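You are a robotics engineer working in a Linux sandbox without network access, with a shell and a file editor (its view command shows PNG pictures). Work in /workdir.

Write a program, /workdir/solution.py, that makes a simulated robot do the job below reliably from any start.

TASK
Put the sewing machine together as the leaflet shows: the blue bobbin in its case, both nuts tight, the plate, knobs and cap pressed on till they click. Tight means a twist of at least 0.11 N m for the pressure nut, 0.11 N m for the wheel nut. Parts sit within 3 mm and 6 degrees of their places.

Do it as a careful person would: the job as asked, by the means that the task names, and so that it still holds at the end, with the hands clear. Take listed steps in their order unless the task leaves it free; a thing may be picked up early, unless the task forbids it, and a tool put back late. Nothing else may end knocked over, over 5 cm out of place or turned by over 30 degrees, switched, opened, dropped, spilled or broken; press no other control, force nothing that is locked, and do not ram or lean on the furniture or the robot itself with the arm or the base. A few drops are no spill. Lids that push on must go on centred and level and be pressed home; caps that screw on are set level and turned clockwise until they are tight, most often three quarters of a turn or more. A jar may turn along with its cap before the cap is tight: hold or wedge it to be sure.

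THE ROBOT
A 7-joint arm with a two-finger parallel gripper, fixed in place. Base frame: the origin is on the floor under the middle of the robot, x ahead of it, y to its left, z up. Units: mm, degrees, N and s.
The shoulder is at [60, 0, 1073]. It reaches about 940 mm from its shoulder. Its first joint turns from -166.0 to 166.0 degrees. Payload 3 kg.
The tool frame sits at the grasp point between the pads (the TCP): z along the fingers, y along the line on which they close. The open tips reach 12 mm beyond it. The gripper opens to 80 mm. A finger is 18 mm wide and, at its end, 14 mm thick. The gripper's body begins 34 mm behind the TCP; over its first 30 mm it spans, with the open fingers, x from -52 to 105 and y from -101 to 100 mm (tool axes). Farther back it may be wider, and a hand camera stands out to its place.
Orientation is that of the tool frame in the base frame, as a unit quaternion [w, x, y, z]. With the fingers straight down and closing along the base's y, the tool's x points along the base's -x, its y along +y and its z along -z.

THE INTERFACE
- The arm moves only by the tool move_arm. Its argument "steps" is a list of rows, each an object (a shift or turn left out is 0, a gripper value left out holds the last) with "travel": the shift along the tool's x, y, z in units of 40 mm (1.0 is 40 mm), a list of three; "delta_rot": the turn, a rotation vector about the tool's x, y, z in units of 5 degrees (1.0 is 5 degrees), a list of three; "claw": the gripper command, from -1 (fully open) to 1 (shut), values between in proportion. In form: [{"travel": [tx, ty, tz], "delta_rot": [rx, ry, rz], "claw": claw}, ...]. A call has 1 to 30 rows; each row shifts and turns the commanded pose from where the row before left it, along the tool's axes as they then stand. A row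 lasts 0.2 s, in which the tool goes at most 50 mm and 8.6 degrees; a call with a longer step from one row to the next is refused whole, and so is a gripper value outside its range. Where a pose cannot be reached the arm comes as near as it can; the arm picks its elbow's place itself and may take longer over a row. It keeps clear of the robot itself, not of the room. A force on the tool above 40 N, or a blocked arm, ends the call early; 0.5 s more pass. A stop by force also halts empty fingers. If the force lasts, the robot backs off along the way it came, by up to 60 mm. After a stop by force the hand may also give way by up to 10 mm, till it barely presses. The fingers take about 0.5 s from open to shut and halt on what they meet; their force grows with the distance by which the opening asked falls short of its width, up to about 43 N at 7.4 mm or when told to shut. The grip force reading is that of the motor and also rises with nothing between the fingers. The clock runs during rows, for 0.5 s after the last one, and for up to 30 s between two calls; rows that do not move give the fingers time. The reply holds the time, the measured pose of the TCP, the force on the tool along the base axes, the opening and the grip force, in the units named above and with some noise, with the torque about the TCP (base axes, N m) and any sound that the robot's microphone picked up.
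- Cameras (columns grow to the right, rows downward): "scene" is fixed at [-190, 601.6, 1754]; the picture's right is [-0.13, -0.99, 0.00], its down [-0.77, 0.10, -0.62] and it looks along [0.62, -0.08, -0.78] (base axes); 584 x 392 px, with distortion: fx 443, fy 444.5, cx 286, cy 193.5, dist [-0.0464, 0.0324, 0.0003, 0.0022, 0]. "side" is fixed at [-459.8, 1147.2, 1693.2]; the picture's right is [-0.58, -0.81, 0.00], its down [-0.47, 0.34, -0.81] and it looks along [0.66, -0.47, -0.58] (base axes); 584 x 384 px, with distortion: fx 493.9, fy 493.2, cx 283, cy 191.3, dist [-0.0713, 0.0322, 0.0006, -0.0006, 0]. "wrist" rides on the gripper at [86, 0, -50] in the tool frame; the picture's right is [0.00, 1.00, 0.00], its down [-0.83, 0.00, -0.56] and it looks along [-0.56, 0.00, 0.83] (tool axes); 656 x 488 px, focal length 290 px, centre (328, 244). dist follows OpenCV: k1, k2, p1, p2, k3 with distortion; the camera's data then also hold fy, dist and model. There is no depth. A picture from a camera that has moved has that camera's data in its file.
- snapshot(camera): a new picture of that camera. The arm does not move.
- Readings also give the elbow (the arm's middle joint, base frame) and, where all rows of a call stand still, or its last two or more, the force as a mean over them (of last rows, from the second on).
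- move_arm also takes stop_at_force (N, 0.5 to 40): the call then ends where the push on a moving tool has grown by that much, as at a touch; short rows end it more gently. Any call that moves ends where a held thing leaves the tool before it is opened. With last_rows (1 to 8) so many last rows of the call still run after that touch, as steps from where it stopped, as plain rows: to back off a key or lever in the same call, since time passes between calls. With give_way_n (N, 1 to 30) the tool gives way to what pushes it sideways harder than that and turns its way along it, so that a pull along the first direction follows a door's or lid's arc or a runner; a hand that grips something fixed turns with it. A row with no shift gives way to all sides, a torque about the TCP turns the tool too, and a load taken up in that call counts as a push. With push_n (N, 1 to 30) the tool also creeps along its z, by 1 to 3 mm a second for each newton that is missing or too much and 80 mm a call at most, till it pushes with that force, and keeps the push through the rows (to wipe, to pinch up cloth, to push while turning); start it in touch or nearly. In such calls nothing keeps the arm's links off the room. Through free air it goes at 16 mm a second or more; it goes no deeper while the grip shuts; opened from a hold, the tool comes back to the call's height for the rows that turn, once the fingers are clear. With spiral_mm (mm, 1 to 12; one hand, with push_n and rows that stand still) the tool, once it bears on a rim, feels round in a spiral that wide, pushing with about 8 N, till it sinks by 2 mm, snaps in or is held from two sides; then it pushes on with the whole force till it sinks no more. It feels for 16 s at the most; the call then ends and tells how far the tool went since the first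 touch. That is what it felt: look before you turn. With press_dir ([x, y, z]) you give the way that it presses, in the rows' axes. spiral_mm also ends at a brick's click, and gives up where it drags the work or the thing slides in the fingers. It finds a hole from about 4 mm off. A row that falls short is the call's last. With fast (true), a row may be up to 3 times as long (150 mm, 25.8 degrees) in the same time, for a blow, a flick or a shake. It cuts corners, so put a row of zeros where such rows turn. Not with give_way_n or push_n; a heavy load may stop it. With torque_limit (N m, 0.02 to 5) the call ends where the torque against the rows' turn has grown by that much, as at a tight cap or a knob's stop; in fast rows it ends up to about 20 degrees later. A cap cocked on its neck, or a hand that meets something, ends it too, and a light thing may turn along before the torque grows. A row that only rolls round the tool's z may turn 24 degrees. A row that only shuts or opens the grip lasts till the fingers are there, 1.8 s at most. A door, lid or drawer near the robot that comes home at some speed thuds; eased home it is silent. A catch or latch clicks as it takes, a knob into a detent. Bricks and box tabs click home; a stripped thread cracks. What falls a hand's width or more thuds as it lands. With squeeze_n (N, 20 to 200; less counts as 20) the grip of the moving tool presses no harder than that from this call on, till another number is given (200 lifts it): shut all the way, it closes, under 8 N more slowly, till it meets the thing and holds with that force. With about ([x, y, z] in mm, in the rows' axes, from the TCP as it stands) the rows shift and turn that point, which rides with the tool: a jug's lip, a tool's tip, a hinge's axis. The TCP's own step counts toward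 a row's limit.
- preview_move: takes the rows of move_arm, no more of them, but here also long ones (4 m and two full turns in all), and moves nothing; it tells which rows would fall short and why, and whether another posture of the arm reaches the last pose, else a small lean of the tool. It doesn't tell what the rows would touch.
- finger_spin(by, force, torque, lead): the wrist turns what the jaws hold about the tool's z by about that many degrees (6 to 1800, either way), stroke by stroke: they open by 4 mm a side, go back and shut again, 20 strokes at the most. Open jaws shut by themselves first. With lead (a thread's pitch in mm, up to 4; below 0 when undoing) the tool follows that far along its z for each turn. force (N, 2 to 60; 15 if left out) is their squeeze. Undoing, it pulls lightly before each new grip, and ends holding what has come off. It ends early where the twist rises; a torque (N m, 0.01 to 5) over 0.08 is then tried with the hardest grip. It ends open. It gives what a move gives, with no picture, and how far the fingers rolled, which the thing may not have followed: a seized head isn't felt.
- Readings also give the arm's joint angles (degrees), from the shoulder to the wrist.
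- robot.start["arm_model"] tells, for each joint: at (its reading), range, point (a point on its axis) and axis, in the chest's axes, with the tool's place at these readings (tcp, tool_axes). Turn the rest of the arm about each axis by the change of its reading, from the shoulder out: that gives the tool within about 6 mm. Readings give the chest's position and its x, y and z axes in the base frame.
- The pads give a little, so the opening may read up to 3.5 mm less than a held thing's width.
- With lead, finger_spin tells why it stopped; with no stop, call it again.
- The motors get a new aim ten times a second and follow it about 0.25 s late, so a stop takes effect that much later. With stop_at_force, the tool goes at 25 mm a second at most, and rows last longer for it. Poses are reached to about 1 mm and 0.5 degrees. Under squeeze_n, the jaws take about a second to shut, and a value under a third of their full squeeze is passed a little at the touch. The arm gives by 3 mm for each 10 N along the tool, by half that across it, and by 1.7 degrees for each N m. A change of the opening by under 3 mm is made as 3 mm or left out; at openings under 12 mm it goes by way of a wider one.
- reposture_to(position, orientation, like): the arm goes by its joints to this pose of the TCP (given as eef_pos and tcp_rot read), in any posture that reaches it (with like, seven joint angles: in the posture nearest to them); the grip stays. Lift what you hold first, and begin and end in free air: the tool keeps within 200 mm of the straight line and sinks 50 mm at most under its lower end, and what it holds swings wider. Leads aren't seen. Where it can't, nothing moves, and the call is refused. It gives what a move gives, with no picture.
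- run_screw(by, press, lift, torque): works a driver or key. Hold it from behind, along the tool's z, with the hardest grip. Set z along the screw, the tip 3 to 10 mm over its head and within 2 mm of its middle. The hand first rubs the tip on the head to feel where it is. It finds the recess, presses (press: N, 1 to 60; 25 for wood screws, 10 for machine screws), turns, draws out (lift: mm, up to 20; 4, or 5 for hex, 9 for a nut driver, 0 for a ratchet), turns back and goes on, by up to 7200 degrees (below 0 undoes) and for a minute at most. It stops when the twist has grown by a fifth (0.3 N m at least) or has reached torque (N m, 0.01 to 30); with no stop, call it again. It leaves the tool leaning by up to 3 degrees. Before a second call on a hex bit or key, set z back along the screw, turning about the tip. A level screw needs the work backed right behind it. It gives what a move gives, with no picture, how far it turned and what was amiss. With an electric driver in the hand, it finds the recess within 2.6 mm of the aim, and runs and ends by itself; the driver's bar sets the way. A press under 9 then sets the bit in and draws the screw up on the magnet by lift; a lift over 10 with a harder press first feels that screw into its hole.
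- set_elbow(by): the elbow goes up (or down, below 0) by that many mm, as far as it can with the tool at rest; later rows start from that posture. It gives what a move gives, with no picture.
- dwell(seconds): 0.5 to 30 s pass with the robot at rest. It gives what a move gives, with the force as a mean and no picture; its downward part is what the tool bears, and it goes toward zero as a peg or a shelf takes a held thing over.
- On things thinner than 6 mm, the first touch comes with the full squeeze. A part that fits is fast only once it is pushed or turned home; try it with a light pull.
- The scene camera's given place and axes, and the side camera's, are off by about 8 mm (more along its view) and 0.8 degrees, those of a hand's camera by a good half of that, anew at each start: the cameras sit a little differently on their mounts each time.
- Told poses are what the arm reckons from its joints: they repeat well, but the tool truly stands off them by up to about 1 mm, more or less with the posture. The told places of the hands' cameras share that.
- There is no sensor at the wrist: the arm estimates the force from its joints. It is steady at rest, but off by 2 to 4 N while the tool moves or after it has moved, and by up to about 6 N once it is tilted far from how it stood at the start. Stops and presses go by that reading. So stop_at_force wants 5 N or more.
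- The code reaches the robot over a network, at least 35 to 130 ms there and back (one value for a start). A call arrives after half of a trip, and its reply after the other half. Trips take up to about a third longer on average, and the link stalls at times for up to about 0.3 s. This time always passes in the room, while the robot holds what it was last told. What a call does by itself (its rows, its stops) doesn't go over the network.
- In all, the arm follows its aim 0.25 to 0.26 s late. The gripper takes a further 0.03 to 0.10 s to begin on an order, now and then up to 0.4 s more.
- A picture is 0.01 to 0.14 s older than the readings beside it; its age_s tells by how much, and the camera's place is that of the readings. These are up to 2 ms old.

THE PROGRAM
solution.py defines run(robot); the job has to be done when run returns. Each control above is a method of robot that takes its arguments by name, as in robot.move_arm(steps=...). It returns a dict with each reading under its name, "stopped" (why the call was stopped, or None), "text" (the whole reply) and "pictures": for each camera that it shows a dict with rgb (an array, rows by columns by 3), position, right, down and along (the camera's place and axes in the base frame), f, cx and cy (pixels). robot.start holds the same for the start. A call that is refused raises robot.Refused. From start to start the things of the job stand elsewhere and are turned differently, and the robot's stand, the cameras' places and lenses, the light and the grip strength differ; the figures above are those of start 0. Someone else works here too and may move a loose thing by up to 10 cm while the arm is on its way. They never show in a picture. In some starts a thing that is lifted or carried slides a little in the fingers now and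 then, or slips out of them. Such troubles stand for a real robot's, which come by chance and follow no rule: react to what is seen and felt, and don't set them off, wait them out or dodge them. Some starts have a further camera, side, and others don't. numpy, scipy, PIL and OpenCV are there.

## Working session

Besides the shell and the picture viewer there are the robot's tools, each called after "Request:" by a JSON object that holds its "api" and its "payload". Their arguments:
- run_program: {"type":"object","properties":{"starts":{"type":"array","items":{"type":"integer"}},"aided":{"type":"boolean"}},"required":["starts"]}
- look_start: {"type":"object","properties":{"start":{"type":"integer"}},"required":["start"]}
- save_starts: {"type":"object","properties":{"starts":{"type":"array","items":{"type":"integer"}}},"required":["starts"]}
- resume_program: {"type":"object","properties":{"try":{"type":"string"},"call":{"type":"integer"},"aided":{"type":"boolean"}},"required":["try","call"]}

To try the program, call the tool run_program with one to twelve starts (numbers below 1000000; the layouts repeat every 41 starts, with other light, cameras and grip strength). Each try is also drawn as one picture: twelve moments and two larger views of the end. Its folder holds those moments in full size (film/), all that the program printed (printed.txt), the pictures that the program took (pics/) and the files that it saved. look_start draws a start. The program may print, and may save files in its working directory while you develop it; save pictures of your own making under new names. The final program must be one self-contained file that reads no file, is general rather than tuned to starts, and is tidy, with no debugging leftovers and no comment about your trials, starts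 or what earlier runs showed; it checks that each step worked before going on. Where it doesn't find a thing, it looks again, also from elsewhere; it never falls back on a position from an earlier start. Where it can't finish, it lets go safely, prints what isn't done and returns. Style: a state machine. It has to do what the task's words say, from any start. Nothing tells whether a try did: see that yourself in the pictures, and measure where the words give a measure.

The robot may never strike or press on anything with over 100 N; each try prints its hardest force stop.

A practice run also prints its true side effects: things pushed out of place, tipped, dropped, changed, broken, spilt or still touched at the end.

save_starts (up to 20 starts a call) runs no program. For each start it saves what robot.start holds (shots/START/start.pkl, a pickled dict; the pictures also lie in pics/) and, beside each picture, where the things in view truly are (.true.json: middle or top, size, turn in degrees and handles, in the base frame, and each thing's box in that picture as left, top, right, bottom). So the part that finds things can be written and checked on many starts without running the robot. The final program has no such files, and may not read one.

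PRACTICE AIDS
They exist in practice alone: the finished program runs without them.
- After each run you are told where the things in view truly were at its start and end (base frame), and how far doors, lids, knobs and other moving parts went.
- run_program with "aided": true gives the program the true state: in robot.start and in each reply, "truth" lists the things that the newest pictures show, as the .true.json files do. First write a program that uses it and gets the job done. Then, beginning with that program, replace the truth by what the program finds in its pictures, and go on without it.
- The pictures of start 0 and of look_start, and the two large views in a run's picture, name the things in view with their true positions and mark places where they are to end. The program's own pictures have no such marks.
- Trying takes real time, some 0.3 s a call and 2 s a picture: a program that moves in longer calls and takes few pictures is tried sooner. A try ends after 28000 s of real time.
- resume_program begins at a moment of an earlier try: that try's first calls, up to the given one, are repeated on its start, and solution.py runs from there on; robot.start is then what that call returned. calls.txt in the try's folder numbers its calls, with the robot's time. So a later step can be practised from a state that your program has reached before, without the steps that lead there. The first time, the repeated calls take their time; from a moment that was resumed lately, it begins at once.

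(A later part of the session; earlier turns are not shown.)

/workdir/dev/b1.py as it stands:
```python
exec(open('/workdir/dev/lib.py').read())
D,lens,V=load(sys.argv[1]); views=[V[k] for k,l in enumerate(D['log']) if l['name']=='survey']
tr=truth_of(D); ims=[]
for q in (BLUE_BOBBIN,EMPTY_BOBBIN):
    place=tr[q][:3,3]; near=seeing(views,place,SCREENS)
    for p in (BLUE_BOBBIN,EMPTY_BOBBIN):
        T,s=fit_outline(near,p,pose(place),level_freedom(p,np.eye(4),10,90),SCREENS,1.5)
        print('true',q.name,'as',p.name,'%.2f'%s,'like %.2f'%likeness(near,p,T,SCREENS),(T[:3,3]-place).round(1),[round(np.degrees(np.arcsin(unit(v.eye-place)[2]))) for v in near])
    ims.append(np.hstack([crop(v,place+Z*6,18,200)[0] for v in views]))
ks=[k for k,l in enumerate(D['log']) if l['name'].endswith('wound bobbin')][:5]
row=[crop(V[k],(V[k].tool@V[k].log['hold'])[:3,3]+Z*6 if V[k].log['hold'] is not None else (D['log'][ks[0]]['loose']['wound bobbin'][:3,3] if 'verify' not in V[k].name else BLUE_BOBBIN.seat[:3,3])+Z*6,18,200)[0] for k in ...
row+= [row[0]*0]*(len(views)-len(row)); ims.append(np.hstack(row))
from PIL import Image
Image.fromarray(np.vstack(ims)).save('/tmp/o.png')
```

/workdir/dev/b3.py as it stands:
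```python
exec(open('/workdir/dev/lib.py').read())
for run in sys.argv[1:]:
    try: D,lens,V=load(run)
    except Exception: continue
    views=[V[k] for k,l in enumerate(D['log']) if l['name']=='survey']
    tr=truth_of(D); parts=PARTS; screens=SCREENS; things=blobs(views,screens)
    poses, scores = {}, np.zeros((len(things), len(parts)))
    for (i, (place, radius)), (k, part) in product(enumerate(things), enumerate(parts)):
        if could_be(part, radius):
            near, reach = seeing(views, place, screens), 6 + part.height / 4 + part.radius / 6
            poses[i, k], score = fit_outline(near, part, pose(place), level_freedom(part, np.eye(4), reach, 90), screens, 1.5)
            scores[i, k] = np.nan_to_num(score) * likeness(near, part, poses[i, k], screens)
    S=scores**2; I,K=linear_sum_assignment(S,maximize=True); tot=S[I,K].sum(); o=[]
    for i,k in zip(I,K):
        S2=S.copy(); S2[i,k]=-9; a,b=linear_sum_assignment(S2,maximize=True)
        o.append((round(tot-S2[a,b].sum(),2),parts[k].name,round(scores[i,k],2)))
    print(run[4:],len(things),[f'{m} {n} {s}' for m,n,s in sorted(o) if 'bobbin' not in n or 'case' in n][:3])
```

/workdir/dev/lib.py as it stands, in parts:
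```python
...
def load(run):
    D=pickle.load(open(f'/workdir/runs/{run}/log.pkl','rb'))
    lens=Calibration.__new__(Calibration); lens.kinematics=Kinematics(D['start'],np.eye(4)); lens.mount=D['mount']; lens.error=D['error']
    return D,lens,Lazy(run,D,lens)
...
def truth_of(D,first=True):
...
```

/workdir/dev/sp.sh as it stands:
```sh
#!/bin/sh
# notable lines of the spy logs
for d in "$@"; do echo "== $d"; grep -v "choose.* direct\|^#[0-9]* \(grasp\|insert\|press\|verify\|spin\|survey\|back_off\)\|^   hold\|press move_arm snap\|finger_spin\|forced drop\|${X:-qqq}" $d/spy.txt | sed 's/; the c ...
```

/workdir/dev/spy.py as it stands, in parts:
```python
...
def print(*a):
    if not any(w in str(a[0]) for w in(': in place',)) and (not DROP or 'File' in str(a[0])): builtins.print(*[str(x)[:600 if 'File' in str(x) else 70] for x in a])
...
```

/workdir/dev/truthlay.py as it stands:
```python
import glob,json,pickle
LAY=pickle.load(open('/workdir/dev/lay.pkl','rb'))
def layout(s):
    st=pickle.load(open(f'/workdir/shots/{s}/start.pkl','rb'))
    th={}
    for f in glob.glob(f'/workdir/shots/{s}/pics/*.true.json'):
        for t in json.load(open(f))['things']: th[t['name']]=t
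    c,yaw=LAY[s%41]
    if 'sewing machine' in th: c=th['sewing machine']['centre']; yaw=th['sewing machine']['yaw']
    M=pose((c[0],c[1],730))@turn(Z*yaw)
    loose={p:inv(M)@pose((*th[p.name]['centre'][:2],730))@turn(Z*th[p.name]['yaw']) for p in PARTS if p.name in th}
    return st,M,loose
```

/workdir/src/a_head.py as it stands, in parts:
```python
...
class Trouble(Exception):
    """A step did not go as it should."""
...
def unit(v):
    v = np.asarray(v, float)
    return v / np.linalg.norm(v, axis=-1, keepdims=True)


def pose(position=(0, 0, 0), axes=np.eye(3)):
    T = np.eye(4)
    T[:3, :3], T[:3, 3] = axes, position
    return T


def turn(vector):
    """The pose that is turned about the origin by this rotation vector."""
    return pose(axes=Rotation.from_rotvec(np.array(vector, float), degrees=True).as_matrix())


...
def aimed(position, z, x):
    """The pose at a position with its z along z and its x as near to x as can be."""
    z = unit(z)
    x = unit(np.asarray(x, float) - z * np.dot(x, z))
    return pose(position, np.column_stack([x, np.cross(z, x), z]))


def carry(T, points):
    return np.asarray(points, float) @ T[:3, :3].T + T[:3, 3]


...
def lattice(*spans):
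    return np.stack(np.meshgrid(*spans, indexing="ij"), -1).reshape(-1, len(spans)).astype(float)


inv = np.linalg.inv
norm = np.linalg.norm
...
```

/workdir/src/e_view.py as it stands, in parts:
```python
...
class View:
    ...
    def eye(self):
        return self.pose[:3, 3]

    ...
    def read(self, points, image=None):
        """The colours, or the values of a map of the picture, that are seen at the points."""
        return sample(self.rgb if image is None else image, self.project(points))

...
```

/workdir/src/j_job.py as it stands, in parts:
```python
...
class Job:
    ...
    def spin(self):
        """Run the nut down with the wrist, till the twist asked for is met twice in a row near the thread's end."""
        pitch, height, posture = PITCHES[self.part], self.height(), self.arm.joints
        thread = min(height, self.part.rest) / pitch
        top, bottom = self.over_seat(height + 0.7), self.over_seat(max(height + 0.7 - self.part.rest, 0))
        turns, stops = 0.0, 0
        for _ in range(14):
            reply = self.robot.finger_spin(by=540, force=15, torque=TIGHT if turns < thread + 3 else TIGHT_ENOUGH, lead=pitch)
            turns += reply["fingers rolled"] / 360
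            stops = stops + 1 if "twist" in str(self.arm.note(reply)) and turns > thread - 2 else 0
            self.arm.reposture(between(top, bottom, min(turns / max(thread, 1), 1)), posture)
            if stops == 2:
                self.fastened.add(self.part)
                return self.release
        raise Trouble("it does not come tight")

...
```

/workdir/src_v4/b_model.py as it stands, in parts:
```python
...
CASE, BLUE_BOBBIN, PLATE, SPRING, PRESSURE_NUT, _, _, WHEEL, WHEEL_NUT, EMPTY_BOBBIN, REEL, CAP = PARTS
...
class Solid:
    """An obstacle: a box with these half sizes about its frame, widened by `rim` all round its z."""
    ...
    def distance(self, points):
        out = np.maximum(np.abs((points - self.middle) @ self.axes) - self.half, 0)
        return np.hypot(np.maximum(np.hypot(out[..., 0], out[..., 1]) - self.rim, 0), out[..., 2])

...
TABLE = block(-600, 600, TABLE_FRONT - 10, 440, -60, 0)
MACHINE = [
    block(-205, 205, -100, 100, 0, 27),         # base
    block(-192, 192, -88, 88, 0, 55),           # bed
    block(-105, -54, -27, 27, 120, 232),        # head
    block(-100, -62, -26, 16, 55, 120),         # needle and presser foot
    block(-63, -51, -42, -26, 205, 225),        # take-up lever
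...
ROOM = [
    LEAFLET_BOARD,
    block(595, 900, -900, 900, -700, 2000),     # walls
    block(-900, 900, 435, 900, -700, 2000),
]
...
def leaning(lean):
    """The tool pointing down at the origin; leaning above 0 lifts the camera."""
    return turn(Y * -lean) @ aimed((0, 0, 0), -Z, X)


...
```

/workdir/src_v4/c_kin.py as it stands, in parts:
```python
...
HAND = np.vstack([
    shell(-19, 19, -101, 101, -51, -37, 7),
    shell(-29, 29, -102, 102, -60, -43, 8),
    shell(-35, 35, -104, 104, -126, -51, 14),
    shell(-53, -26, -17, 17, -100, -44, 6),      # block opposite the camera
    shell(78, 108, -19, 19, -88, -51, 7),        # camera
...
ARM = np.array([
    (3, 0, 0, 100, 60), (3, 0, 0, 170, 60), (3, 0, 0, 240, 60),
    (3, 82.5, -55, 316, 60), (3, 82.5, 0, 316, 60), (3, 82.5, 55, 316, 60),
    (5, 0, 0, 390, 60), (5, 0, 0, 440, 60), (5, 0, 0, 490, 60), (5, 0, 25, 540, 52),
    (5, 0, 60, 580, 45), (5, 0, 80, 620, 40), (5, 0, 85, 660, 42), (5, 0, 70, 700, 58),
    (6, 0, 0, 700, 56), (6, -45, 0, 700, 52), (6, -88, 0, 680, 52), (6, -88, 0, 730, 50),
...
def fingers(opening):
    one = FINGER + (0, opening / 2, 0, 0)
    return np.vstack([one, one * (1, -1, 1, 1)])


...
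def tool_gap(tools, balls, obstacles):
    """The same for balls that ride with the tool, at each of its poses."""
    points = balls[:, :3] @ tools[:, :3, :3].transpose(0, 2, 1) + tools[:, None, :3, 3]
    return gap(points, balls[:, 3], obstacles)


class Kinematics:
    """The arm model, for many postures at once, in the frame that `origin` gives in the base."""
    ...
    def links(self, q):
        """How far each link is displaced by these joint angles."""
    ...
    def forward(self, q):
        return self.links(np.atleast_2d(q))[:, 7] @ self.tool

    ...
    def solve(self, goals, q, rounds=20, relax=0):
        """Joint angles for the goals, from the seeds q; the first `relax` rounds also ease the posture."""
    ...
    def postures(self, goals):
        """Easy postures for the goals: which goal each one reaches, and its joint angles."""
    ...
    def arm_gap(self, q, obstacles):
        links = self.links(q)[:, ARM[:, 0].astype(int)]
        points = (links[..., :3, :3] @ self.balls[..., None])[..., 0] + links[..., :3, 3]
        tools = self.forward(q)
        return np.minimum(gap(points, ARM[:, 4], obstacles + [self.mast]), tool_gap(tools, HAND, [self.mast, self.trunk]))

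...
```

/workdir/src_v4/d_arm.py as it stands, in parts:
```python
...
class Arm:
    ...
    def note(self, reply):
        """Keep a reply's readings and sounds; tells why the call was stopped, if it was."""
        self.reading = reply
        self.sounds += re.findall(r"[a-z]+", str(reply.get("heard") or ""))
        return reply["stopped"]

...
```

```bash
cd /workdir; cat > dev/r4.py <<'E'
exec(open('/workdir/dev/lib.py').read())
D,lens,V=load('034_start45'); K=Kinematics(D['start'],D['origin']); tr=truth_of(D); N=tr[WHEEL_NUT][:3,3]
print('nut',N,'shoulder',K.shoulder, K.low,K.high)
obs=MACHINE+ROOM
rng=np.random.default_rng(int(sys.argv[1]) if len(sys.argv)>1 else 0)
def parts(q,opening=80):
    T=K.forward(q); links=K.links(q)[:,ARM[:,0].astype(int)]
    P=(links[...,:3,:3]@K.balls[...,None])[...,0]+links[...,:3,3]
    arm=np.min([s.distance(P.astype(np.float32)) for s in obs+[TABLE]],0)-ARM[:,4]
    # signed for deep penetration is flat; fine
    hand=tool_gap(T,HAND,obs+[TABLE]); fing=tool_gap(T,fingers(opening)-(0,0,2,0),obs)
    return T,arm,hand,fing
def cost(q,op):
    T,arm,hand,fing=parts(q,op); Ti=inv(T)
    tips=(lattice((-9,9),(-op/2-14,op/2+14),(12,))@T[:,:3,:3].transpose(0,2,1)+T[:,None,:3,3])[...,2].min(1)
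    c=(Ti[:,:3,:3]@(N+Z*12))+Ti[:,:3,3]   # a point of the nut's axis, 12 high
    pen=np.maximum(np.abs(c[:,0])-7,0)+np.maximum(np.abs(c[:,1])-(op/2-19),0)+np.maximum(c[:,2]-9,0)+np.maximum(-8-c[:,2],0)+np.maximum(1-tips,0)+np.maximum(np.abs(T[:,2,1])-0.14,0)*200
    return -np.min([arm.min(1),hand+8,fing+8],0)+3*pen,pen,c
lo,hi=K.low+3,K.high-3
print(lo,hi)
res=[]
for op in (44,80):
  for trial in range(14):
    lean,yaw=rng.uniform(-60,75),rng.uniform(0,360)
    g=pose(N+Z*12)@turn(Z*yaw)@leaning(lean)
    q0=np.array([28,60,rng.uniform(-90,90),40,rng.uniform(-150,150),rng.uniform(60,180),rng.uniform(-150,150)])
    m=K.solve(g[None],q0[None],rounds=40)[0][0]; C=np.eye(7)*25
    for it in range(120):
        q=np.clip(rng.multivariate_normal(m,C,200),lo,hi); f,_,_=cost(q,op); e=q[f.argsort()[:30]]
        C=.7*C+.3*((e-m).T@(e-m)/30)+np.eye(7)*1e-4; m=e.mean(0)
    f,pen,c=cost(m[None],op); T,arm,hand,fing=parts(m[None],op)
    res.append((f[0],op,pen[0],m,c[0],arm[0].argmin(),arm.min(),hand[0],fing[0],T[0,:3,2],T[0,:3,0]))
for r in sorted(res,key=lambda r:r[0])[:10]: print('f%.1f op%d pen%.1f'%r[:3],r[3].round(),r[4].round(),'ball',r[5],'arm%.0f hand%.0f fing%.0f'%r[6:9],r[9],r[10])
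E
time python3 dev/r4.py
```

```text
nut [177.94 149.52   0.  ] shoulder [ -52.95 -632.23  342.6 ] [-164.  -99. -164.    6. -164.  -33. -209.] [164.  99. 164. 174. 164. 179. 119.]
[-161.  -96. -161.    9. -161.  -30. -206.] [161.  96. 161. 171. 161. 176. 116.]
f6.0 op80 pen0.0 [ 33.  94. -49.  38. 128.  87.  61.] [-3. 13.  5.] ball 12 arm3 hand-14 fing-5 [-0.76  0.56 -0.34] [-0.28  0.19  0.94]
f7.0 op80 pen0.0 [21. 85. -8. 34. 63. 74. 77.] [-7. 21.  9.] ball 13 arm-7 hand-11 fing-5 [-0.69  0.36 -0.63] [-0.47  0.44  0.77]
f9.2 op80 pen0.0 [ 17.  85.   7.  32.  45.  71. -99.] [  7. -21.   9.] ball 14 arm-9 hand-8 fing-5 [-0.67  0.33 -0.66] [ 0.5  -0.45 -0.74]
f10.5 op80 pen0.0 [ 15.  86.  13.  30.  36.  70. -98.] [  7. -21.   9.] ball 13 arm-10 hand-8 fing-5 [-0.66  0.31 -0.69] [ 0.54 -0.44 -0.72]
f12.5 op80 pen0.0 [  28.   94.   42.   28. -105.   83.  -66.] [ -7. -20.  -4.] ball 14 arm-13 hand-14 fing-5 [ 0.85 -0.05 -0.53] [ 0.53 -0.02  0.85]
f12.6 op44 pen0.0 [  28.   95.   45.   28. -109.   78.  110.] [0. 1. 6.] ball 13 arm-13 hand-14 fing-1 [ 0.83  0.04 -0.55] [-0.55 -0.03 -0.83]
f12.6 op80 pen0.0 [  27.   95.   49.   27. -112.   81.  111.] [3. 8. 2.] ball 14 arm-13 hand-14 fing-5 [ 0.84  0.01 -0.55] [-0.55 -0.01 -0.84]
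f12.6 op44 pen0.0 [ 31.  93.  34.  26. -97.  75. 109.] [-0. -2.  7.] ball 14 arm-13 hand-14 fing2 [ 0.83  0.06 -0.56] [-0.56 -0.04 -0.83]
f12.8 op44 pen0.0 [ 41.  90.  -8.  27. -54.  66. -72.] [-4.  2.  7.] ball 14 arm-13 hand-14 fing2 [ 0.83  0.05 -0.55] [0.55 0.03 0.83]
f13.8 op44 pen0.0 [ 39.  95.   1.  19. -61.  70. 103.] [2. 2. 6.] ball 14 arm-14 hand-14 fing-1 [ 0.82  0.03 -0.57] [-0.57 -0.06 -0.82]
real	1m16.290s
user	1m10.646s
sys	0m5.518s
```

View /workdir/runs/034_start45/pics/000_scene.png

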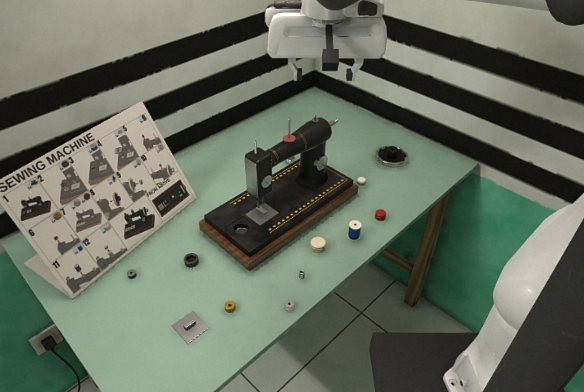

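```bash
cd /workdir; cat > dev/r4.py <<'E'
exec(open('/workdir/dev/lib.py').read())
D,lens,V=load('034_start45'); K=Kinematics(D['start'],D['origin']); tr=truth_of(D); N=tr[WHEEL_NUT][:3,3]
def sd(self,points):
    d=np.abs((points-self.middle)@self.axes)-self.half; o=np.maximum(d,0)
    r=np.hypot(o[...,0],o[...,1])+np.minimum(np.maximum(d[...,0],d[...,1]),0)-self.rim; z=d[...,2]
    return np.hypot(np.maximum(r,0),np.maximum(z,0))+np.minimum(np.maximum(r,z),0)
Solid.distance=sd
obs=[MACHINE[i] for i in (0,1,2,5,6,7,8,9,13,14)]
mode=sys.argv[1]; rng=np.random.default_rng(1); N=N+np.array(eval(sys.argv[2]) if len(sys.argv)>2 else (0,0,0))
def parts(q,opening=80):
    L=K.links(q); T=L[:,7]@K.tool; links=L[:,ARM[:,0].astype(int)]
    P=(links[...,:3,:3]@K.balls[...,None])[...,0]+links[...,:3,3]
    arm=np.min([s.distance(P.astype(np.float32)) for s in obs+[TABLE]],0)-ARM[:,4]
    return T,arm,tool_gap(T,np.vstack([HAND]),obs+[TABLE]),tool_gap(T,fingers(opening)[::3],obs[:2])
def cost(q,op):
    T,arm,hand,fing=parts(q,op); Ti=inv(T)
    C=(lattice((-9,9),(-op/2-14,-op/2,op/2,op/2+14),(12,))@T[:,:3,:3].transpose(0,2,1)+T[:,None,:3,3]); tips=C[...,2].min(1)
    c=(Ti[:,:3,:3]@(N+Z*13))+Ti[:,:3,3]
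    if mode=='pinch': pen=np.maximum(np.abs(c[:,0])-8,0)+np.maximum(np.abs(c[:,1])-(op/2-19),0)+np.maximum(c[:,2]-10,0)+np.maximum(-8-c[:,2],0)+np.maximum(1-tips,0)+np.maximum(np.abs(T[:,2,1])-0.14,0)*200
    else:
        c=C[np.arange(len(C)),C[...,2].argmin(1)]-N-Z*17; pen=np.maximum(norm(c,axis=1)-2,0)
    return -np.min([arm.min(1),hand+5,fing+5],0)+1.5*pen,pen,c
lo,hi=K.low+3,K.high-3; lo[3]=27
res=[]
for op in (80,) if mode=='pinch' else (0,80):
  for trial in range(16 if mode=='pinch' else 8):
    az=rng.uniform(-100,20) if trial%4 else rng.uniform(-180,-100)
    z=-unit(carry(turn(Z*az),X)+Z*rng.uniform(.5,1.5)); g=aimed(N+Z*12,z,Z)@turn(Z*rng.choice([0,180] if mode=='pinch' else [0,90,180,270]))
    idx,qs=K.postures(g[None])
    m=qs[rng.integers(len(qs))] if len(qs) else K.solve(g[None],np.array([[28,60,0,40,0,100,0.]]),rounds=40)[0][0]; C=np.eye(7)*16
    for it in range(150):
        q=np.clip(rng.multivariate_normal(m,C,120),lo,hi); f,_,_=cost(q,op); e=q[f.argsort()[:20]]
        C=.75*C+.25*((e-m).T@(e-m)/20)*1.15+np.eye(7)*1e-4; m=e.mean(0)
    f,pen,c=cost(m[None],op); T,arm,hand,fing=parts(m[None],op)
    res.append((f[0],op,pen[0],m,c[0],arm[0].argmin(),arm.min(),hand[0],fing[0],T[0,:3,2],T[0,:3,0]))
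for r in sorted(res,key=lambda r:r[0])[:6]: print('f%.1f op%d pen%.1f'%r[:3],r[3].round(),r[4].round(),'ball',r[5],'arm%.0f hand%.0f fing%.0f'%r[6:9],r[9],r[10])
E
(python3 dev/r4.py pinch > /tmp/a & python3 dev/r4.py press > /tmp/b; wait); cat /tmp/a; echo; cat /tmp/b
```

```text
f6.2 op80 pen0.0 [ 23.  87. -15.  30.  70.  75.  79.] [-8. 17. 10.] ball 13 arm-6 hand-11 fing-11 [-0.69  0.37 -0.63] [-0.46  0.45  0.77]
f6.3 op80 pen0.0 [ 23.  87. -13.  31.  68.  75.  79.] [-8. 17. 10.] ball 13 arm-6 hand-11 fing-11 [-0.69  0.37 -0.63] [-0.46  0.45  0.77]
f6.3 op80 pen0.0 [ 22.  86. -12.  31.  67.  75.  78.] [-8. 17. 10.] ball 13 arm-6 hand-11 fing-11 [-0.69  0.37 -0.63] [-0.46  0.45  0.77]
f6.5 op80 pen0.0 [21. 85. -8. 32. 64. 73. 78.] [-8. 17. 10.] ball 13 arm-6 hand-11 fing-11 [-0.69  0.37 -0.62] [-0.46  0.45  0.77]
f6.6 op80 pen0.0 [21. 85. -7. 33. 62. 73. 78.] [-8. 17. 10.] ball 13 arm-7 hand-11 fing-11 [-0.69  0.37 -0.62] [-0.46  0.45  0.77]
f8.9 op80 pen0.0 [ 16.  88.  11.  28.  38.  72. -97.] [  8. -21.  10.] ball 13 arm-9 hand-14 fing-12 [-0.66  0.31 -0.68] [ 0.52 -0.45 -0.72]

f-9.4 op80 pen0.0 [ 25.  88. -29.  27.  90.  89. 116.] [ 1. -1.  1.] ball 14 arm10 hand4 fing36 [-0.8   0.33 -0.5 ] [0.01 0.84 0.55]
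f-7.7 op80 pen0.0 [  8.  91.  39.  28.  23.  72. -15.] [ 0. -1.  2.] ball 13 arm8 hand3 fing13 [-0.78  0.42 -0.47] [-0.48 -0.88  0.  ]
f-7.6 op80 pen0.0 [  8.  91.  39.  28.  25.  71. -31.] [ 0. -1.  2.] ball 13 arm8 hand3 fing31 [-0.77  0.44 -0.46] [-0.37 -0.9  -0.24]
f-4.3 op0 pen0.0 [ 27.  88. -29.  34.  96.  80.  92.] [ 1. -1.  2.] ball 13 arm4 hand-1 fing16 [-0.74  0.48 -0.48] [-0.11  0.62  0.78]
f0.3 op0 pen0.0 [ 22.  86. -14.  32.  75.  74. -71.] [ 1. -1.  2.] ball 13 arm-0 hand-5 fing28 [-0.7   0.44 -0.56] [ 0.   -0.78 -0.62]
f0.5 op0 pen0.0 [ 21.  85.  -9.  33.  70.  73. -71.] [ 1. -1.  2.] ball 13 arm-0 hand-5 fing28 [-0.7   0.45 -0.56] [-0.   -0.78 -0.62]
```

Request:
{"api": "run_program", "payload": {"starts": [82,84,85,47,48,51], "aided": true}}

```text
start 82: the program ran to its end; ended at 1480 s after 938 calls; force stops 0; side effects: none; picture: runs/035_start82/film.png
truly, at the start (base frame, mm): bobbin case middle [292.0, 506.0, 738.0], turned 52.0 degrees; wound bobbin middle [357.0, 508.0, 736.0], turned 32.0 degrees; presser spring middle [187.0, 576.0, 740.0], turned 41.0 degrees; hand wheel middle [828.0, 160.0, 748.0], turned -29.0 degrees; thread reel middle [632.0, 150.0, 752.0], turned 4.0 degrees; empty bobbin middle [490.0, 401.0, 736.0], turned -78.0 degrees; cover plate middle [294.0, 794.0, 738.0], turned 25.0 degrees; pressure nut middle [351.0, 686.0, 737.0], turned -92.0 degrees; tension knob middle [479.0, 270.0, 740.0], turned -180.0 degrees; stitch knob middle [572.0, 266.0, 741.0], turned 140.0 degrees; wheel nut middle [662.0, 219.0, 738.0], turned -129.0 degrees; reel cap middle [792.0, 296.0, 737.0], turned -56.0 degrees; sewing machine middle [580.0, 516.0, 872.0], turned -45.0 degrees
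truly, at the end (base frame, mm): bobbin case middle [464.0, 616.0, 773.0], turned 22.0 degrees; wound bobbin middle [464.0, 616.0, 775.0], turned -17.0 degrees; presser spring middle [528.0, 576.0, 972.0], turned 11.0 degrees; hand wheel middle [707.0, 389.0, 930.0], turned 45.0 degrees; thread reel middle [597.0, 498.0, 980.0], turned 18.0 degrees; empty bobbin middle [663.0, 433.0, 976.0], turned -48.0 degrees; cover plate middle [463.0, 616.0, 790.0], turned -45.0 degrees; pressure nut middle [529.0, 576.0, 989.0], turned -106.0 degrees; tension knob middle [499.0, 543.0, 895.0], turned 135.0 degrees; stitch knob middle [628.0, 402.0, 855.0], turned -45.0 degrees; wheel nut middle [726.0, 370.0, 930.0], turned -135.0 degrees; reel cap middle [597.0, 499.0, 1010.0], turned -57.0 degrees; sewing machine middle [580.0, 516.0, 872.0], turned -45.0 degrees
wound bobbin: it is no longer where it was
The machine is put together.
rss 316 cpu 57

start 84: the program ran to its end; ended at 1219 s after 737 calls; force stops 0; side effects: none; picture: runs/035_start84/film.png
truly, at the start (base frame, mm): bobbin case middle [285.0, 640.0, 738.0], turned 154.0 degrees; wound bobbin middle [125.0, 578.0, 736.0], turned 34.0 degrees; presser spring middle [338.0, 437.0, 740.0], turned -29.0 degrees; hand wheel middle [659.0, 158.0, 748.0], turned -47.0 degrees; thread reel middle [396.0, 390.0, 752.0], turned 70.0 degrees; empty bobbin middle [252.0, 584.0, 736.0], turned -144.0 degrees; cover plate middle [103.0, 664.0, 738.0], turned 140.0 degrees; pressure nut middle [304.0, 512.0, 737.0], turned -162.0 degrees; tension knob middle [200.0, 564.0, 740.0], turned -69.0 degrees; stitch knob middle [342.0, 349.0, 741.0], turned 45.0 degrees; wheel nut middle [515.0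, 275.0, 738.0], turned -87.0 degrees; reel cap middle [754.0, 374.0, 737.0], turned -147.0 degrees
truly, at the end (base frame, mm): bobbin case middle [392.0, 616.0, 773.0], turned 140.0 degrees; wound bobbin middle [393.0, 616.0, 775.0], turned -11.0 degrees; hand wheel middle [637.0, 389.0, 930.0], turned 45.0 degrees; thread reel middle [526.0, 499.0, 980.0], turned 100.0 degrees; empty bobbin middle [593.0, 433.0, 976.0], turned -144.0 degrees; cover plate middle [392.0, 616.0, 790.0], turned -45.0 degrees; pressure nut middle [458.0, 576.0, 989.0], turned -178.0 degrees; tension knob middle [429.0, 543.0, 895.0], turned -45.0 degrees; stitch knob middle [557.0, 402.0, 855.0], turned -45.0 degrees; wheel nut middle [655.0, 370.0, 930.0], turned -135.0 degrees; reel cap middle [527.0, 499.0, 1010.0], turned -104.0 degrees; sewing machine middle [509.0, 516.0, 872.0], turned -45.0 degrees
The machine is put together.
rss 249 cpu 38

start 85: the program ran to its end; ended at 972 s after 470 calls; force stops 0; side effects: none; picture: runs/035_start85/film.png
truly, at the start (base frame, mm): bobbin case middle [244.0, 542.0, 738.0], turned 1.0 degrees; wound bobbin middle [252.0, 834.0, 736.0], turned -106.0 degrees; presser spring middle [365.0, 404.0, 740.0], turned -1.0 degrees; hand wheel middle [746.0, 435.0, 748.0], turned 172.0 degrees; thread reel middle [132.0, 601.0, 752.0], turned -80.0 degrees; empty bobbin middle [190.0, 568.0, 736.0], turned 99.0 degrees; cover plate middle [89.0, 780.0, 738.0], turned -163.0 degrees; pressure nut middle [210.0, 773.0, 737.0], turned -165.0 degrees; tension knob middle [518.0, 364.0, 740.0], turned -97.0 degrees; stitch knob middle [290.0, 477.0, 741.0], turned 7.0 degrees; wheel nut middle [498.0, 253.0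, 738.0], turned 147.0 degrees; reel cap middle [426.0, 398.0, 737.0], turned 86.0 degrees
truly, at the end (base frame, mm): bobbin case middle [286.0, 722.0, 773.0], turned -59.0 degrees; wound bobbin middle [286.0, 722.0, 775.0], turned -151.0 degrees; presser spring middle [352.0, 682.0, 972.0], turned 74.0 degrees; hand wheel middle [530.0, 495.0, 930.0], turned -135.0 degrees; thread reel middle [421.0, 605.0, 980.0], turned -110.0 degrees; empty bobbin middle [486.0, 539.0, 976.0], turned 86.0 degrees; cover plate middle [286.0, 722.0, 790.0], turned 135.0 degrees; pressure nut middle [352.0, 682.0, 989.0], turned -165.0 degrees; tension knob middle [323.0, 649.0, 895.0], turned 135.0 degrees; stitch knob middle [451.0, 508.0, 855.0], turned 135.0 degrees; wheel nut middle [549.0, 476.0, 930.0], turned 45.0 degrees; reel cap middle [421.0, 605.0, 1010.0], turned 116.0 degrees; sewing machine middle [403.0, 622.0, 872.0], turned -45.0 degrees
The machine is put together.
rss 296 cpu 48

start 47: the program ran to its end; ended at 1156 s after 565 calls; force stops 1, the hardest at 62 N; side effects: none; picture: runs/035_start47/film.png
truly, at the start (base frame, mm): bobbin case middle [223.0, 501.0, 738.0], turned -30.0 degrees; wound bobbin middle [295.0, 476.0, 736.0], turned -56.0 degrees; presser spring middle [304.0, 797.0, 740.0], turned -61.0 degrees; hand wheel middle [741.0, 302.0, 748.0], turned -77.0 degrees; thread reel middle [700.0, 48.0, 752.0], turned 82.0 degrees; empty bobbin middle [112.0, 608.0, 736.0], turned 75.0 degrees; cover plate middle [222.0, 628.0, 738.0], turned -101.0 degrees; pressure nut middle [310.0, 411.0, 737.0], turned 18.0 degrees; tension knob middle [218.0, 429.0, 740.0], turned 125.0 degrees; stitch knob middle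 [454.0, 232.0, 741.0], turned 103.0 degrees; wheel nut middle [604.0, 194.0, 738.0], turned 81.0 degrees; reel cap middle [384.0, 263.0, 737.0], turned 146.0 degrees
truly, at the end (base frame, mm): bobbin case middle [357.0, 581.0, 773.0], turned -75.0 degrees; wound bobbin middle [357.0, 580.0, 775.0], turned -130.0 degrees; presser spring middle [422.0, 541.0, 972.0], turned -121.0 degrees; hand wheel middle [601.0, 354.0, 930.0], turned -135.0 degrees; thread reel middle [491.0, 463.0, 980.0], turned 142.0 degrees; empty bobbin middle [557.0, 398.0, 976.0], turned -9.0 degrees; cover plate middle [357.0, 581.0, 790.0], turned 135.0 degrees; pressure nut middle [423.0, 540.0, 989.0], turned 2.0 degrees; tension knob middle [393.0, 508.0, 895.0], turned 135.0 degrees; stitch knob middle [522.0, 366.0, 855.0], turned -45.0 degrees; wheel nut middle [620.0, 335.0, 930.0], turned 45.0 degrees; reel cap middle [491.0, 463.0, 1010.0], turned 147.0 degrees; sewing machine middle [474.0, 481.0, 872.0], turned -45.0 degrees
cover plate: the arm was stopped on its way: the held thing left the t
pressure nut: the arm was stopped on its way: the force on the tool pa
The machine is put together.
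rss 365 cpu 74

start 48: the program ran to its end; ended at 1676 s after 998 calls; force stops 0; side effects: none; picture: runs/035_start48/film.png
truly, at the start (base frame, mm): bobbin case middle [343.0, 330.0, 738.0], turned -63.0 degrees; wound bobbin middle [316.0, 605.0, 736.0], turned 152.0 degrees; presser spring middle [397.0, 441.0, 740.0], turned -57.0 degrees; hand wheel middle [777.0, 42.0, 748.0], turned 52.0 degrees; thread reel middle [331.0, 400.0, 752.0], turned -156.0 degrees; empty bobbin middle [368.0, 618.0, 736.0], turned 154.0 degrees; cover plate middle [452.0, 313.0, 738.0], turned 119.0 degrees; pressure nut middle [395.0, 377.0, 737.0], turned 101.0 degrees; tension knob middle [554.0, 245.0, 740.0], turned 73.0 degrees; stitch knob middle [634.0, 111.0, 741.0], turned 113.0 degrees; wheel nut middle [818.0, 174.0, 738.0], turned -153.0 degrees; reel cap middle [617.0, 191.0, 737.0], turned -112.0 degrees
truly, at the end (base frame, mm): bobbin case middle [499.0, 510.0, 773.0], turned -78.0 degrees; wound bobbin middle [499.0, 510.0, 775.0], turned 122.0 degrees; presser spring middle [565.0, 470.0, 972.0], turned -102.0 degrees; hand wheel middle [743.0, 283.0, 930.0], turned 45.0 degrees; thread reel middle [633.0, 393.0, 980.0], turned -171.0 degrees; empty bobbin middle [699.0, 327.0, 976.0], turned 121.0 degrees; cover plate middle [499.0, 510.0, 790.0], turned -45.0 degrees; pressure nut middle [564.0, 470.0, 989.0], turned 86.0 degrees; tension knob middle [535.0, 437.0, 895.0], turned 135.0 degrees; stitch knob middle [663.0, 296.0, 855.0], turned -44.0 degrees; wheel nut middle [762.0, 264.0, 930.0], turned 45.0 degrees; reel cap middle [633.0, 392.0, 1010.0], turned -83.0 degrees; sewing machine middle [615.0, 410.0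, 872.0], turned -45.0 degrees
stitch knob: a move was stopped: stopped in row 7: the held thing left
The machine is put together.
rss 307 cpu 74

start 51: the program ran to its end; ended at 1452 s after 854 calls; force stops 0; side effects: none; picture: runs/035_start51/film.png
truly, at the start (base frame, mm): bobbin case middle [214.0, 565.0, 738.0], turned -5.0 degrees; wound bobbin middle [299.0, 497.0, 736.0], turned -91.0 degrees; presser spring middle [757.0, 263.0, 740.0], turned -144.0 degrees; hand wheel middle [927.0, 189.0, 748.0], turned 55.0 degrees; thread reel middle [410.0, 459.0, 752.0], turned -112.0 degrees; empty bobbin middle [278.0, 719.0, 736.0], turned -143.0 degrees; cover plate middle [393.0, 726.0, 738.0], turned 127.0 degrees; pressure nut middle [358.0, 438.0, 737.0], turned 54.0 degrees; tension knob middle [343.0, 616.0, 740.0], turned -18.0 degrees; stitch knob middle [499.0, 377.0, 741.0], turned 21.0 degrees; wheel nut middle [514.0, 268.0, 738.0], turned -105.0 degrees; reel cap middle [622.0, 244.0, 737.0], turned 130.0 degrees
truly, at the end (base frame, mm): bobbin case middle [498.0, 580.0, 773.0], turned -50.0 degrees; wound bobbin middle [498.0, 580.0, 775.0], turned -120.0 degrees; presser spring middle [565.0, 540.0, 972.0], turned -114.0 degrees; hand wheel middle [743.0, 354.0, 930.0], turned 45.0 degrees; thread reel middle [633.0, 464.0, 980.0], turned -97.0 degrees; empty bobbin middle [699.0, 398.0, 976.0], turned 142.0 degrees; cover plate middle [498.0, 581.0, 790.0], turned -45.0 degrees; pressure nut middle [564.0, 540.0, 989.0], turned 9.0 degrees; tension knob middle [535.0, 508.0, 895.0], turned 135.0 degrees; stitch knob middle [663.0, 366.0, 855.0], turned 135.0 degrees; wheel nut middle [761.0, 335.0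, 930.0], turned -147.0 degrees; reel cap middle [633.0, 463.0, 1010.0], turned 148.0 degrees; sewing machine middle [615.0, 481.0, 872.0], turned -45.0 degrees
The machine is put together.
rss 257 cpu 37
```

```bash
cd /workdir; X=suspect N=30 dev/sp.sh runs/035_start47; cat > dev/k1.py <<'E'
exec(open('/workdir/dev/lib.py').read())
D=pickle.load(open(f'/workdir/runs/{sys.argv[1]}/log.pkl','rb')); O=D['origin']; K=Kinematics(D['start'],O)
for i,(c,state,name,n,k,steps,d) in enumerate(D['trace']):
    if 'passed its limit' in str(d.get('stopped')) and n=='reposture_to':
        for c,state,name,n,k,steps,d in D['trace'][i-3:i+3]:
            q=np.array(d['joint angles']); T=K.forward(q)[0]
            print(c,state,name,n,d['time'],T[:3,3].round(),T[:3,2].round(2),q.round(),'like',np.round(k.get('like',0)),np.array(d['ft_force'])@O[:3,:3],d['grip_width'],'gap arm %.0f hand %.0f'%(K.arm_gap(q[None],MACHINE+ROOM+[TABLE])[0],tool_gap(T[None],np.vstack([HAND,fingers(d['grip_width'])]),MACHINE+ROOM+[TABLE])[0]),d.get('stopped'))
E
python3 dev/k1.py 035_start47
```

```text
== runs/035_start47
 EXAMINED empty bobbin 3 v r9 0.50 [-347 -166 6] 0 true [-346 -166 6] 0
 EXAMINED wound bobbin 3 v r11 0.50 [-123 -130 6] 0 true [-123 -130 6] 0
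#97 search took 119 missing []
 SLIP cover plate carried 1.9..4.4 s at [-264 -117 67]
 #166 bring reposture_to the held thing left the tool
 TROUBLE bring the arm was stopped on its way: the held thing left the tool 254.4 
#167 search_seat cover plate [ 0 0 -0.24] 0.67 2v true [ 1.04 -0.23 -0.09] 0
 !moved cover plate [-282 -74 8] -> [-257 -113 8] tilt 0 in search
 EXAMINED cover plate 3 v r28 0.48 [-256 -114 8] 0 true [-257 -113 8] 0
#191 search cover plate took 37 missing []
 #272 spin reposture_to the force on the tool passed its limit at 62 N (the readings are from after the stop)
 TROUBLE spin the arm was stopped on its way: the force on the tool passed its limit at 62 N (the readings are from after th 442.2 
 !moved pressure nut [-79 6 313] -> [-78 6 264] tilt 0 in search_seat
#288 search_seat pressure nut [0.24 0.22 4.1 ] 0.64 3v true [1.01 0.11 4.66] 0
 SLID hand wheel t11 est [-0 0 0] 0.0 true [ 2.61 -0.69 -1.35] 89
 #409 insert move_arm stopped in row 3: it sank and bears again, or is held from two sides {'the tool went since the first touch': [-0.4, -0.4, -0.1],
269 insert pressure nut move_arm 391.7 [-78.   6. 272.] [-0. -0. -1.] [  53.   21.    3.  100.   -1.   59. -153.] like 0 [0.21 0.49 0.4 ] 21.9 gap arm 60 hand 7 stopped in row 3: the force on the tool changed by as much as was asked; the commanded pose now lies on the row's line, as far along as the tool got
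270 insert pressure nut move_arm 392.4 [-79.   6. 272.] [ 0. -0. -1.] [  53.   21.    3.  100.   -1.   59. -153.] like 0 [1.7  2.12 1.5 ] 21.9 gap arm 60 hand 8 None
271 spin pressure nut finger_spin 440.6 [-79.   7. 272.] [-0. -0. -1.] [114.  79. -98.  94.  78.  97. 120.] like 0 [ 1.84  1.27 -0.9 ] 21.9 gap arm 41 hand 7 the arm has no room for the strokes
272 spin pressure nut reposture_to 442.2 [-71.  -1. 269.] [-0.01 -0.02 -1.  ] [115.  76. -96.  96.  76.  96. 109.] like [  53.   21.    3.  100.   -1.   59. -153.] [  9.53 -24.12   4.5 ] 21.6 gap arm 39 hand 8 the force on the tool passed its limit at 62 N (the readings are from after the stop); the commanded pose is now the measured one
273 back_off pressure nut move_arm 444.0 [-70.  -2. 270.] [-0.01 -0.02 -1.  ] [115.  76. -96.  96.  76.  96. 109.] like 0 [-1.41  0.28 -1.  ] 30.9 gap arm 38 hand 13 None
274 back_off pressure nut move_arm 445.2 [-77.   6. 278.] [-0.01 -0.   -1.  ] [ 111.   92. -109.   94.   91.  110.  119.] like 0 [ 2.41  1.55 -0.5 ] 30.9 gap arm 56 hand 11 None
```

```bash
cd /workdir; cat > dev/k2.py <<'E'
import pickle,glob,numpy as np,sys,collections
np.set_printoptions(linewidth=200,suppress=True)
rows=[];C=collections.Counter()
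for f in sorted(glob.glob('/workdir/runs/03[0-9]_*/log.pkl')+glob.glob('/workdir/runs/029_*/log.pkl')+glob.glob('/workdir/runs/04*/log.pkl')):
    D=pickle.load(open(f,'rb')); tr=D['trace']; cur=None
    for i,(c,state,name,n,k,steps,d) in enumerate(tr):
        if n=='finger_spin':
            q0=np.array(tr[i-1][6]['joint angles']); q1=np.array(d['joint angles']); nx=tr[i+1][6]
            C[(str(d['stopped'])[:40],d['grip_width']>{'p':25,'w':34}[name[0]])]+=1
            rows.append((np.abs(q1-q0)[:6].max(),f.split('/')[3],name[0],q0.round(),(q1-q0).round(),d['fingers rolled'],round(d['time']-tr[i-1][6]['time']),str(d['stopped'])[:20],d['grip_width'],np.linalg.norm(nx['ft_force']).round()))
print(C); print(np.percentile([r[0] for r in rows],[10,50,75,90,97]))
rows.sort(key=lambda r:-r[0])
for r in rows[:int(sys.argv[1])]: print(*r[1:])
print()
for r in rows[40::25]: print(*r[1:])
E
python3 dev/k2.py 16
```

```text
Counter({('None', True): 180, ('the twist at the wrist rose to the torqu', True): 96, ('the arm has no room for the strokes', False): 1})
[ 0.76   6.5   10.1   16.32  19.944]
035_start47 p [  53.   21.    3.  100.   -1.   59. -153.] [  61.   57. -101.   -6.   79.   38.  273.] 467.0 48 the arm has no room  21.9 26.0
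032_start33 p [ 45.  11.   2. 115.  -0.  53. -12.] [ 36.   3. -38.  -0.  10.   1. 102.] 64.0 52 the twist at the wri 35.7 3.0
034_start46 p [58. 42. -5. 68.  4. 71. 83.] [ -17.    2.   26.   -0.  -19.    1. -148.] 12.0 20 the twist at the wri 34.9 2.0
035_start47 p [ 60.  22.  -5. 100.   2.  58.  85.] [ -22.    1.   25.   -0.  -11.    1. -160.] 2.0 19 the twist at the wri 34.8 1.0
034_start46 p [57. 42. -3. 68.  3. 70. 84.] [ -16.    2.   25.   -1.  -18.    2. -145.] 23.0 21 the twist at the wri 34.9 1.0
032_start34 p [ 4. 25. -1. 95.  0. 60. 63.] [ -19.    2.   23.   -0.  -11.    1. -156.] 12.0 20 the twist at the wri 34.9 2.0
032_start34 p [ 5. 25. -3. 95.  2. 60. 62.] [ -19.    1.   23.   -0.  -12.    1. -154.] 17.0 21 the twist at the wri 35.9 1.0
033_start37 p [ 29.  29.  17.  90.  -9.  63. -87.] [ 17.  -1. -20.   0.  11.  -1. 173.] 540.0 29 None 34.9 1.0
033_start37 p [ 30.  29.  16.  89.  -9.  63. -87.] [ 16.  -1. -20.   0.  11.  -1. 174.] 540.0 30 None 34.9 1.0
033_start37 p [ 30.  29.  16.  90.  -9.  62. -87.] [ 16.  -0. -20.  -0.  11.  -0. 174.] 540.0 29 None 34.9 1.0
034_start45 p [  43.   19.    5.  103.   -2.   58. -146.] [ 17.   1. -19.  -1.   8.   1. 175.] 540.0 31 None 34.8 3.0
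033_start37 p [ 31.  29.  14.  89.  -8.  63. -87.] [ 15.  -1. -19.   0.  10.  -1. 174.] 540.0 29 None 34.9 2.0
034_start50 p [10. 38.  0. 75. -0. 68. 56.] [ -13.    2.   19.   -0.  -12.    1. -118.] 43.0 22 the twist at the wri 35.0 3.0
033_start26 p [ 56.  21.   0. 100.  -0.  59. -64.] [-16.   1.  19.  -0.  -8.   1.   5.] 540.0 37 None 34.8 2.0
034_start45 p [  43.   19.    5.  103.   -2.   57. -146.] [ 17.   1. -18.  -0.   8.   0. 175.] 540.0 30 None 34.8 3.0
034_start45 p [  43.   20.    5.  103.   -2.   58. -146.] [ 17.   0. -18.   0.   7.  -0. 176.] 540.0 30 None 34.8 1.0

030_start16 p [  -4.   16.    3.  108.   -1.   56. -151.] [ 12.   0. -14.   0.   4.  -0. 177.] 540.0 29 None 35.4 2.0
029_start1 p [ 44.  19.   4. 103.  -1.  58. -12.] [-9.  1. 10. -1. -4.  1.  4.] 540.0 38 None 35.5 2.0
032_start35 w [ -7.  62.  21.  68.  50. 112. -39.] [-5.  2.  9.  1. -6. -3.  2.] 540.0 40 None 48.4 1.0
035_start47 w [ -3.  65.  25.  64.  51. 107. -36.] [-4.  2.  8.  1. -6. -3.  1.] 503.0 47 the twist at the wri 48.6 8.0
034_start64 w [  5.  62.  31.  74.  54.  92. -37.] [-4.  2.  6.  1. -5. -3.  2.] 540.0 40 None 48.7 2.0
034_start46 p [58. 42. -6. 68.  4. 71. 83.] [-3. -0.  5.  1. -4. -1.  2.] 540.0 37 None 35.2 2.0
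030_start18 p [ 43.  20.   4. 103.  -2.  58. -11.] [ 3. -0. -3.  0.  1. -0. 28.] 21.0 13 the twist at the wri 36.0 1.0
035_start82 p [  49.   40.    2.   71.   -1.   69. -113.] [ 1.  0. -1. -0.  1.  0. 14.] 2.0 12 the twist at the wri 34.9 3.0
029_start14 p [  40.   28.    3.   90.   -2.   62. -151.] [ 1. -0. -1.  0.  0.  0. 11.] 2.0 12 the twist at the wri 34.9 2.0
030_start21 w [  4.  54.  22.  83.  59.  98. -43.] [ 0.  0. -0.  0.  0.  0.  7.] 2.0 12 the twist at the wri 49.3 4.0
```

```bash
cd /workdir; python3 - <<'E'
p='src/j_job.py'; s=open(p).read()
s=s.replace("""            stops = stops + 1 if "twist" in str(self.arm.note(reply)) and turns > thread - 2 else 0
""","""            stops = stops + 1 if "twist" in str(self.arm.note(reply)) and turns > thread - 2 else 0
            self.arm.aim = self.arm.tool
            if self.arm.opening < self.part.width + 5 or np.abs(self.arm.joints - posture)[:6].max() > 40:
                raise Trouble("the arm has wound itself up")
""")
open(p,'w').write(s)
E
grep -h "survey" runs/03[3-5]*/spy.txt | grep -v "found 12"; sed -i 's/    print(run\[4:\].*/    print(run,len(things),[(parts[k].name,round(scores[i,k],2),round(likeness(seeing(views,things[i][0],screens),parts[k],poses[i,k],screens),2) if (i,k) in poses else 0,round(float(norm(things[i][0]-tr[parts[k]][:3,3])))) for i,k in zip(I,K)])/' dev/b3.py; python3 dev/b3.py 035_start47 | sed 's/np.float64//g'; python3 dev/b1.py 035_start47
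```

```text
#33 survey  [473.87 480.57 730.34] found 11 [ 0.    0.    0.03 -0.04  0.    0.01  0.03]
035_start47 13 [('hand wheel', (0.63), (0.99), 4), ('cover plate', (0.52), (0.98), 3), ('stitch knob', (0.65), (0.97), 1), ('thread reel', (0.65), (0.96), 2), ('bobbin case', (0.66), (0.99), 0), ('tension knob', (0.67), (0.99), 2), ('reel cap', (0.62), (0.99), 0), ('wheel nut', (0.45), (0.99), 3), ('pressure nut', (0.74), (0.98), 1), ('empty bobbin', (0.67), (0.94), 225), ('wound bobbin', (0.28), (0.54), 225), ('presser spring', (0.53), (0.91), 1)]
true wound bobbin as wound bobbin 0.70 like 0.57 [-0.5  0.2  0. ] [77, 65, 80]
true wound bobbin as empty bobbin 0.72 like 0.94 [-0.5  0.   0. ] [77, 65, 80]
true empty bobbin as wound bobbin 0.53 like 0.53 [-0.7 -0.2  0. ] [68, 47, 57]
true empty bobbin as empty bobbin 0.55 like 0.99 [-0.6  0.2  0. ] [68, 47, 57]
```

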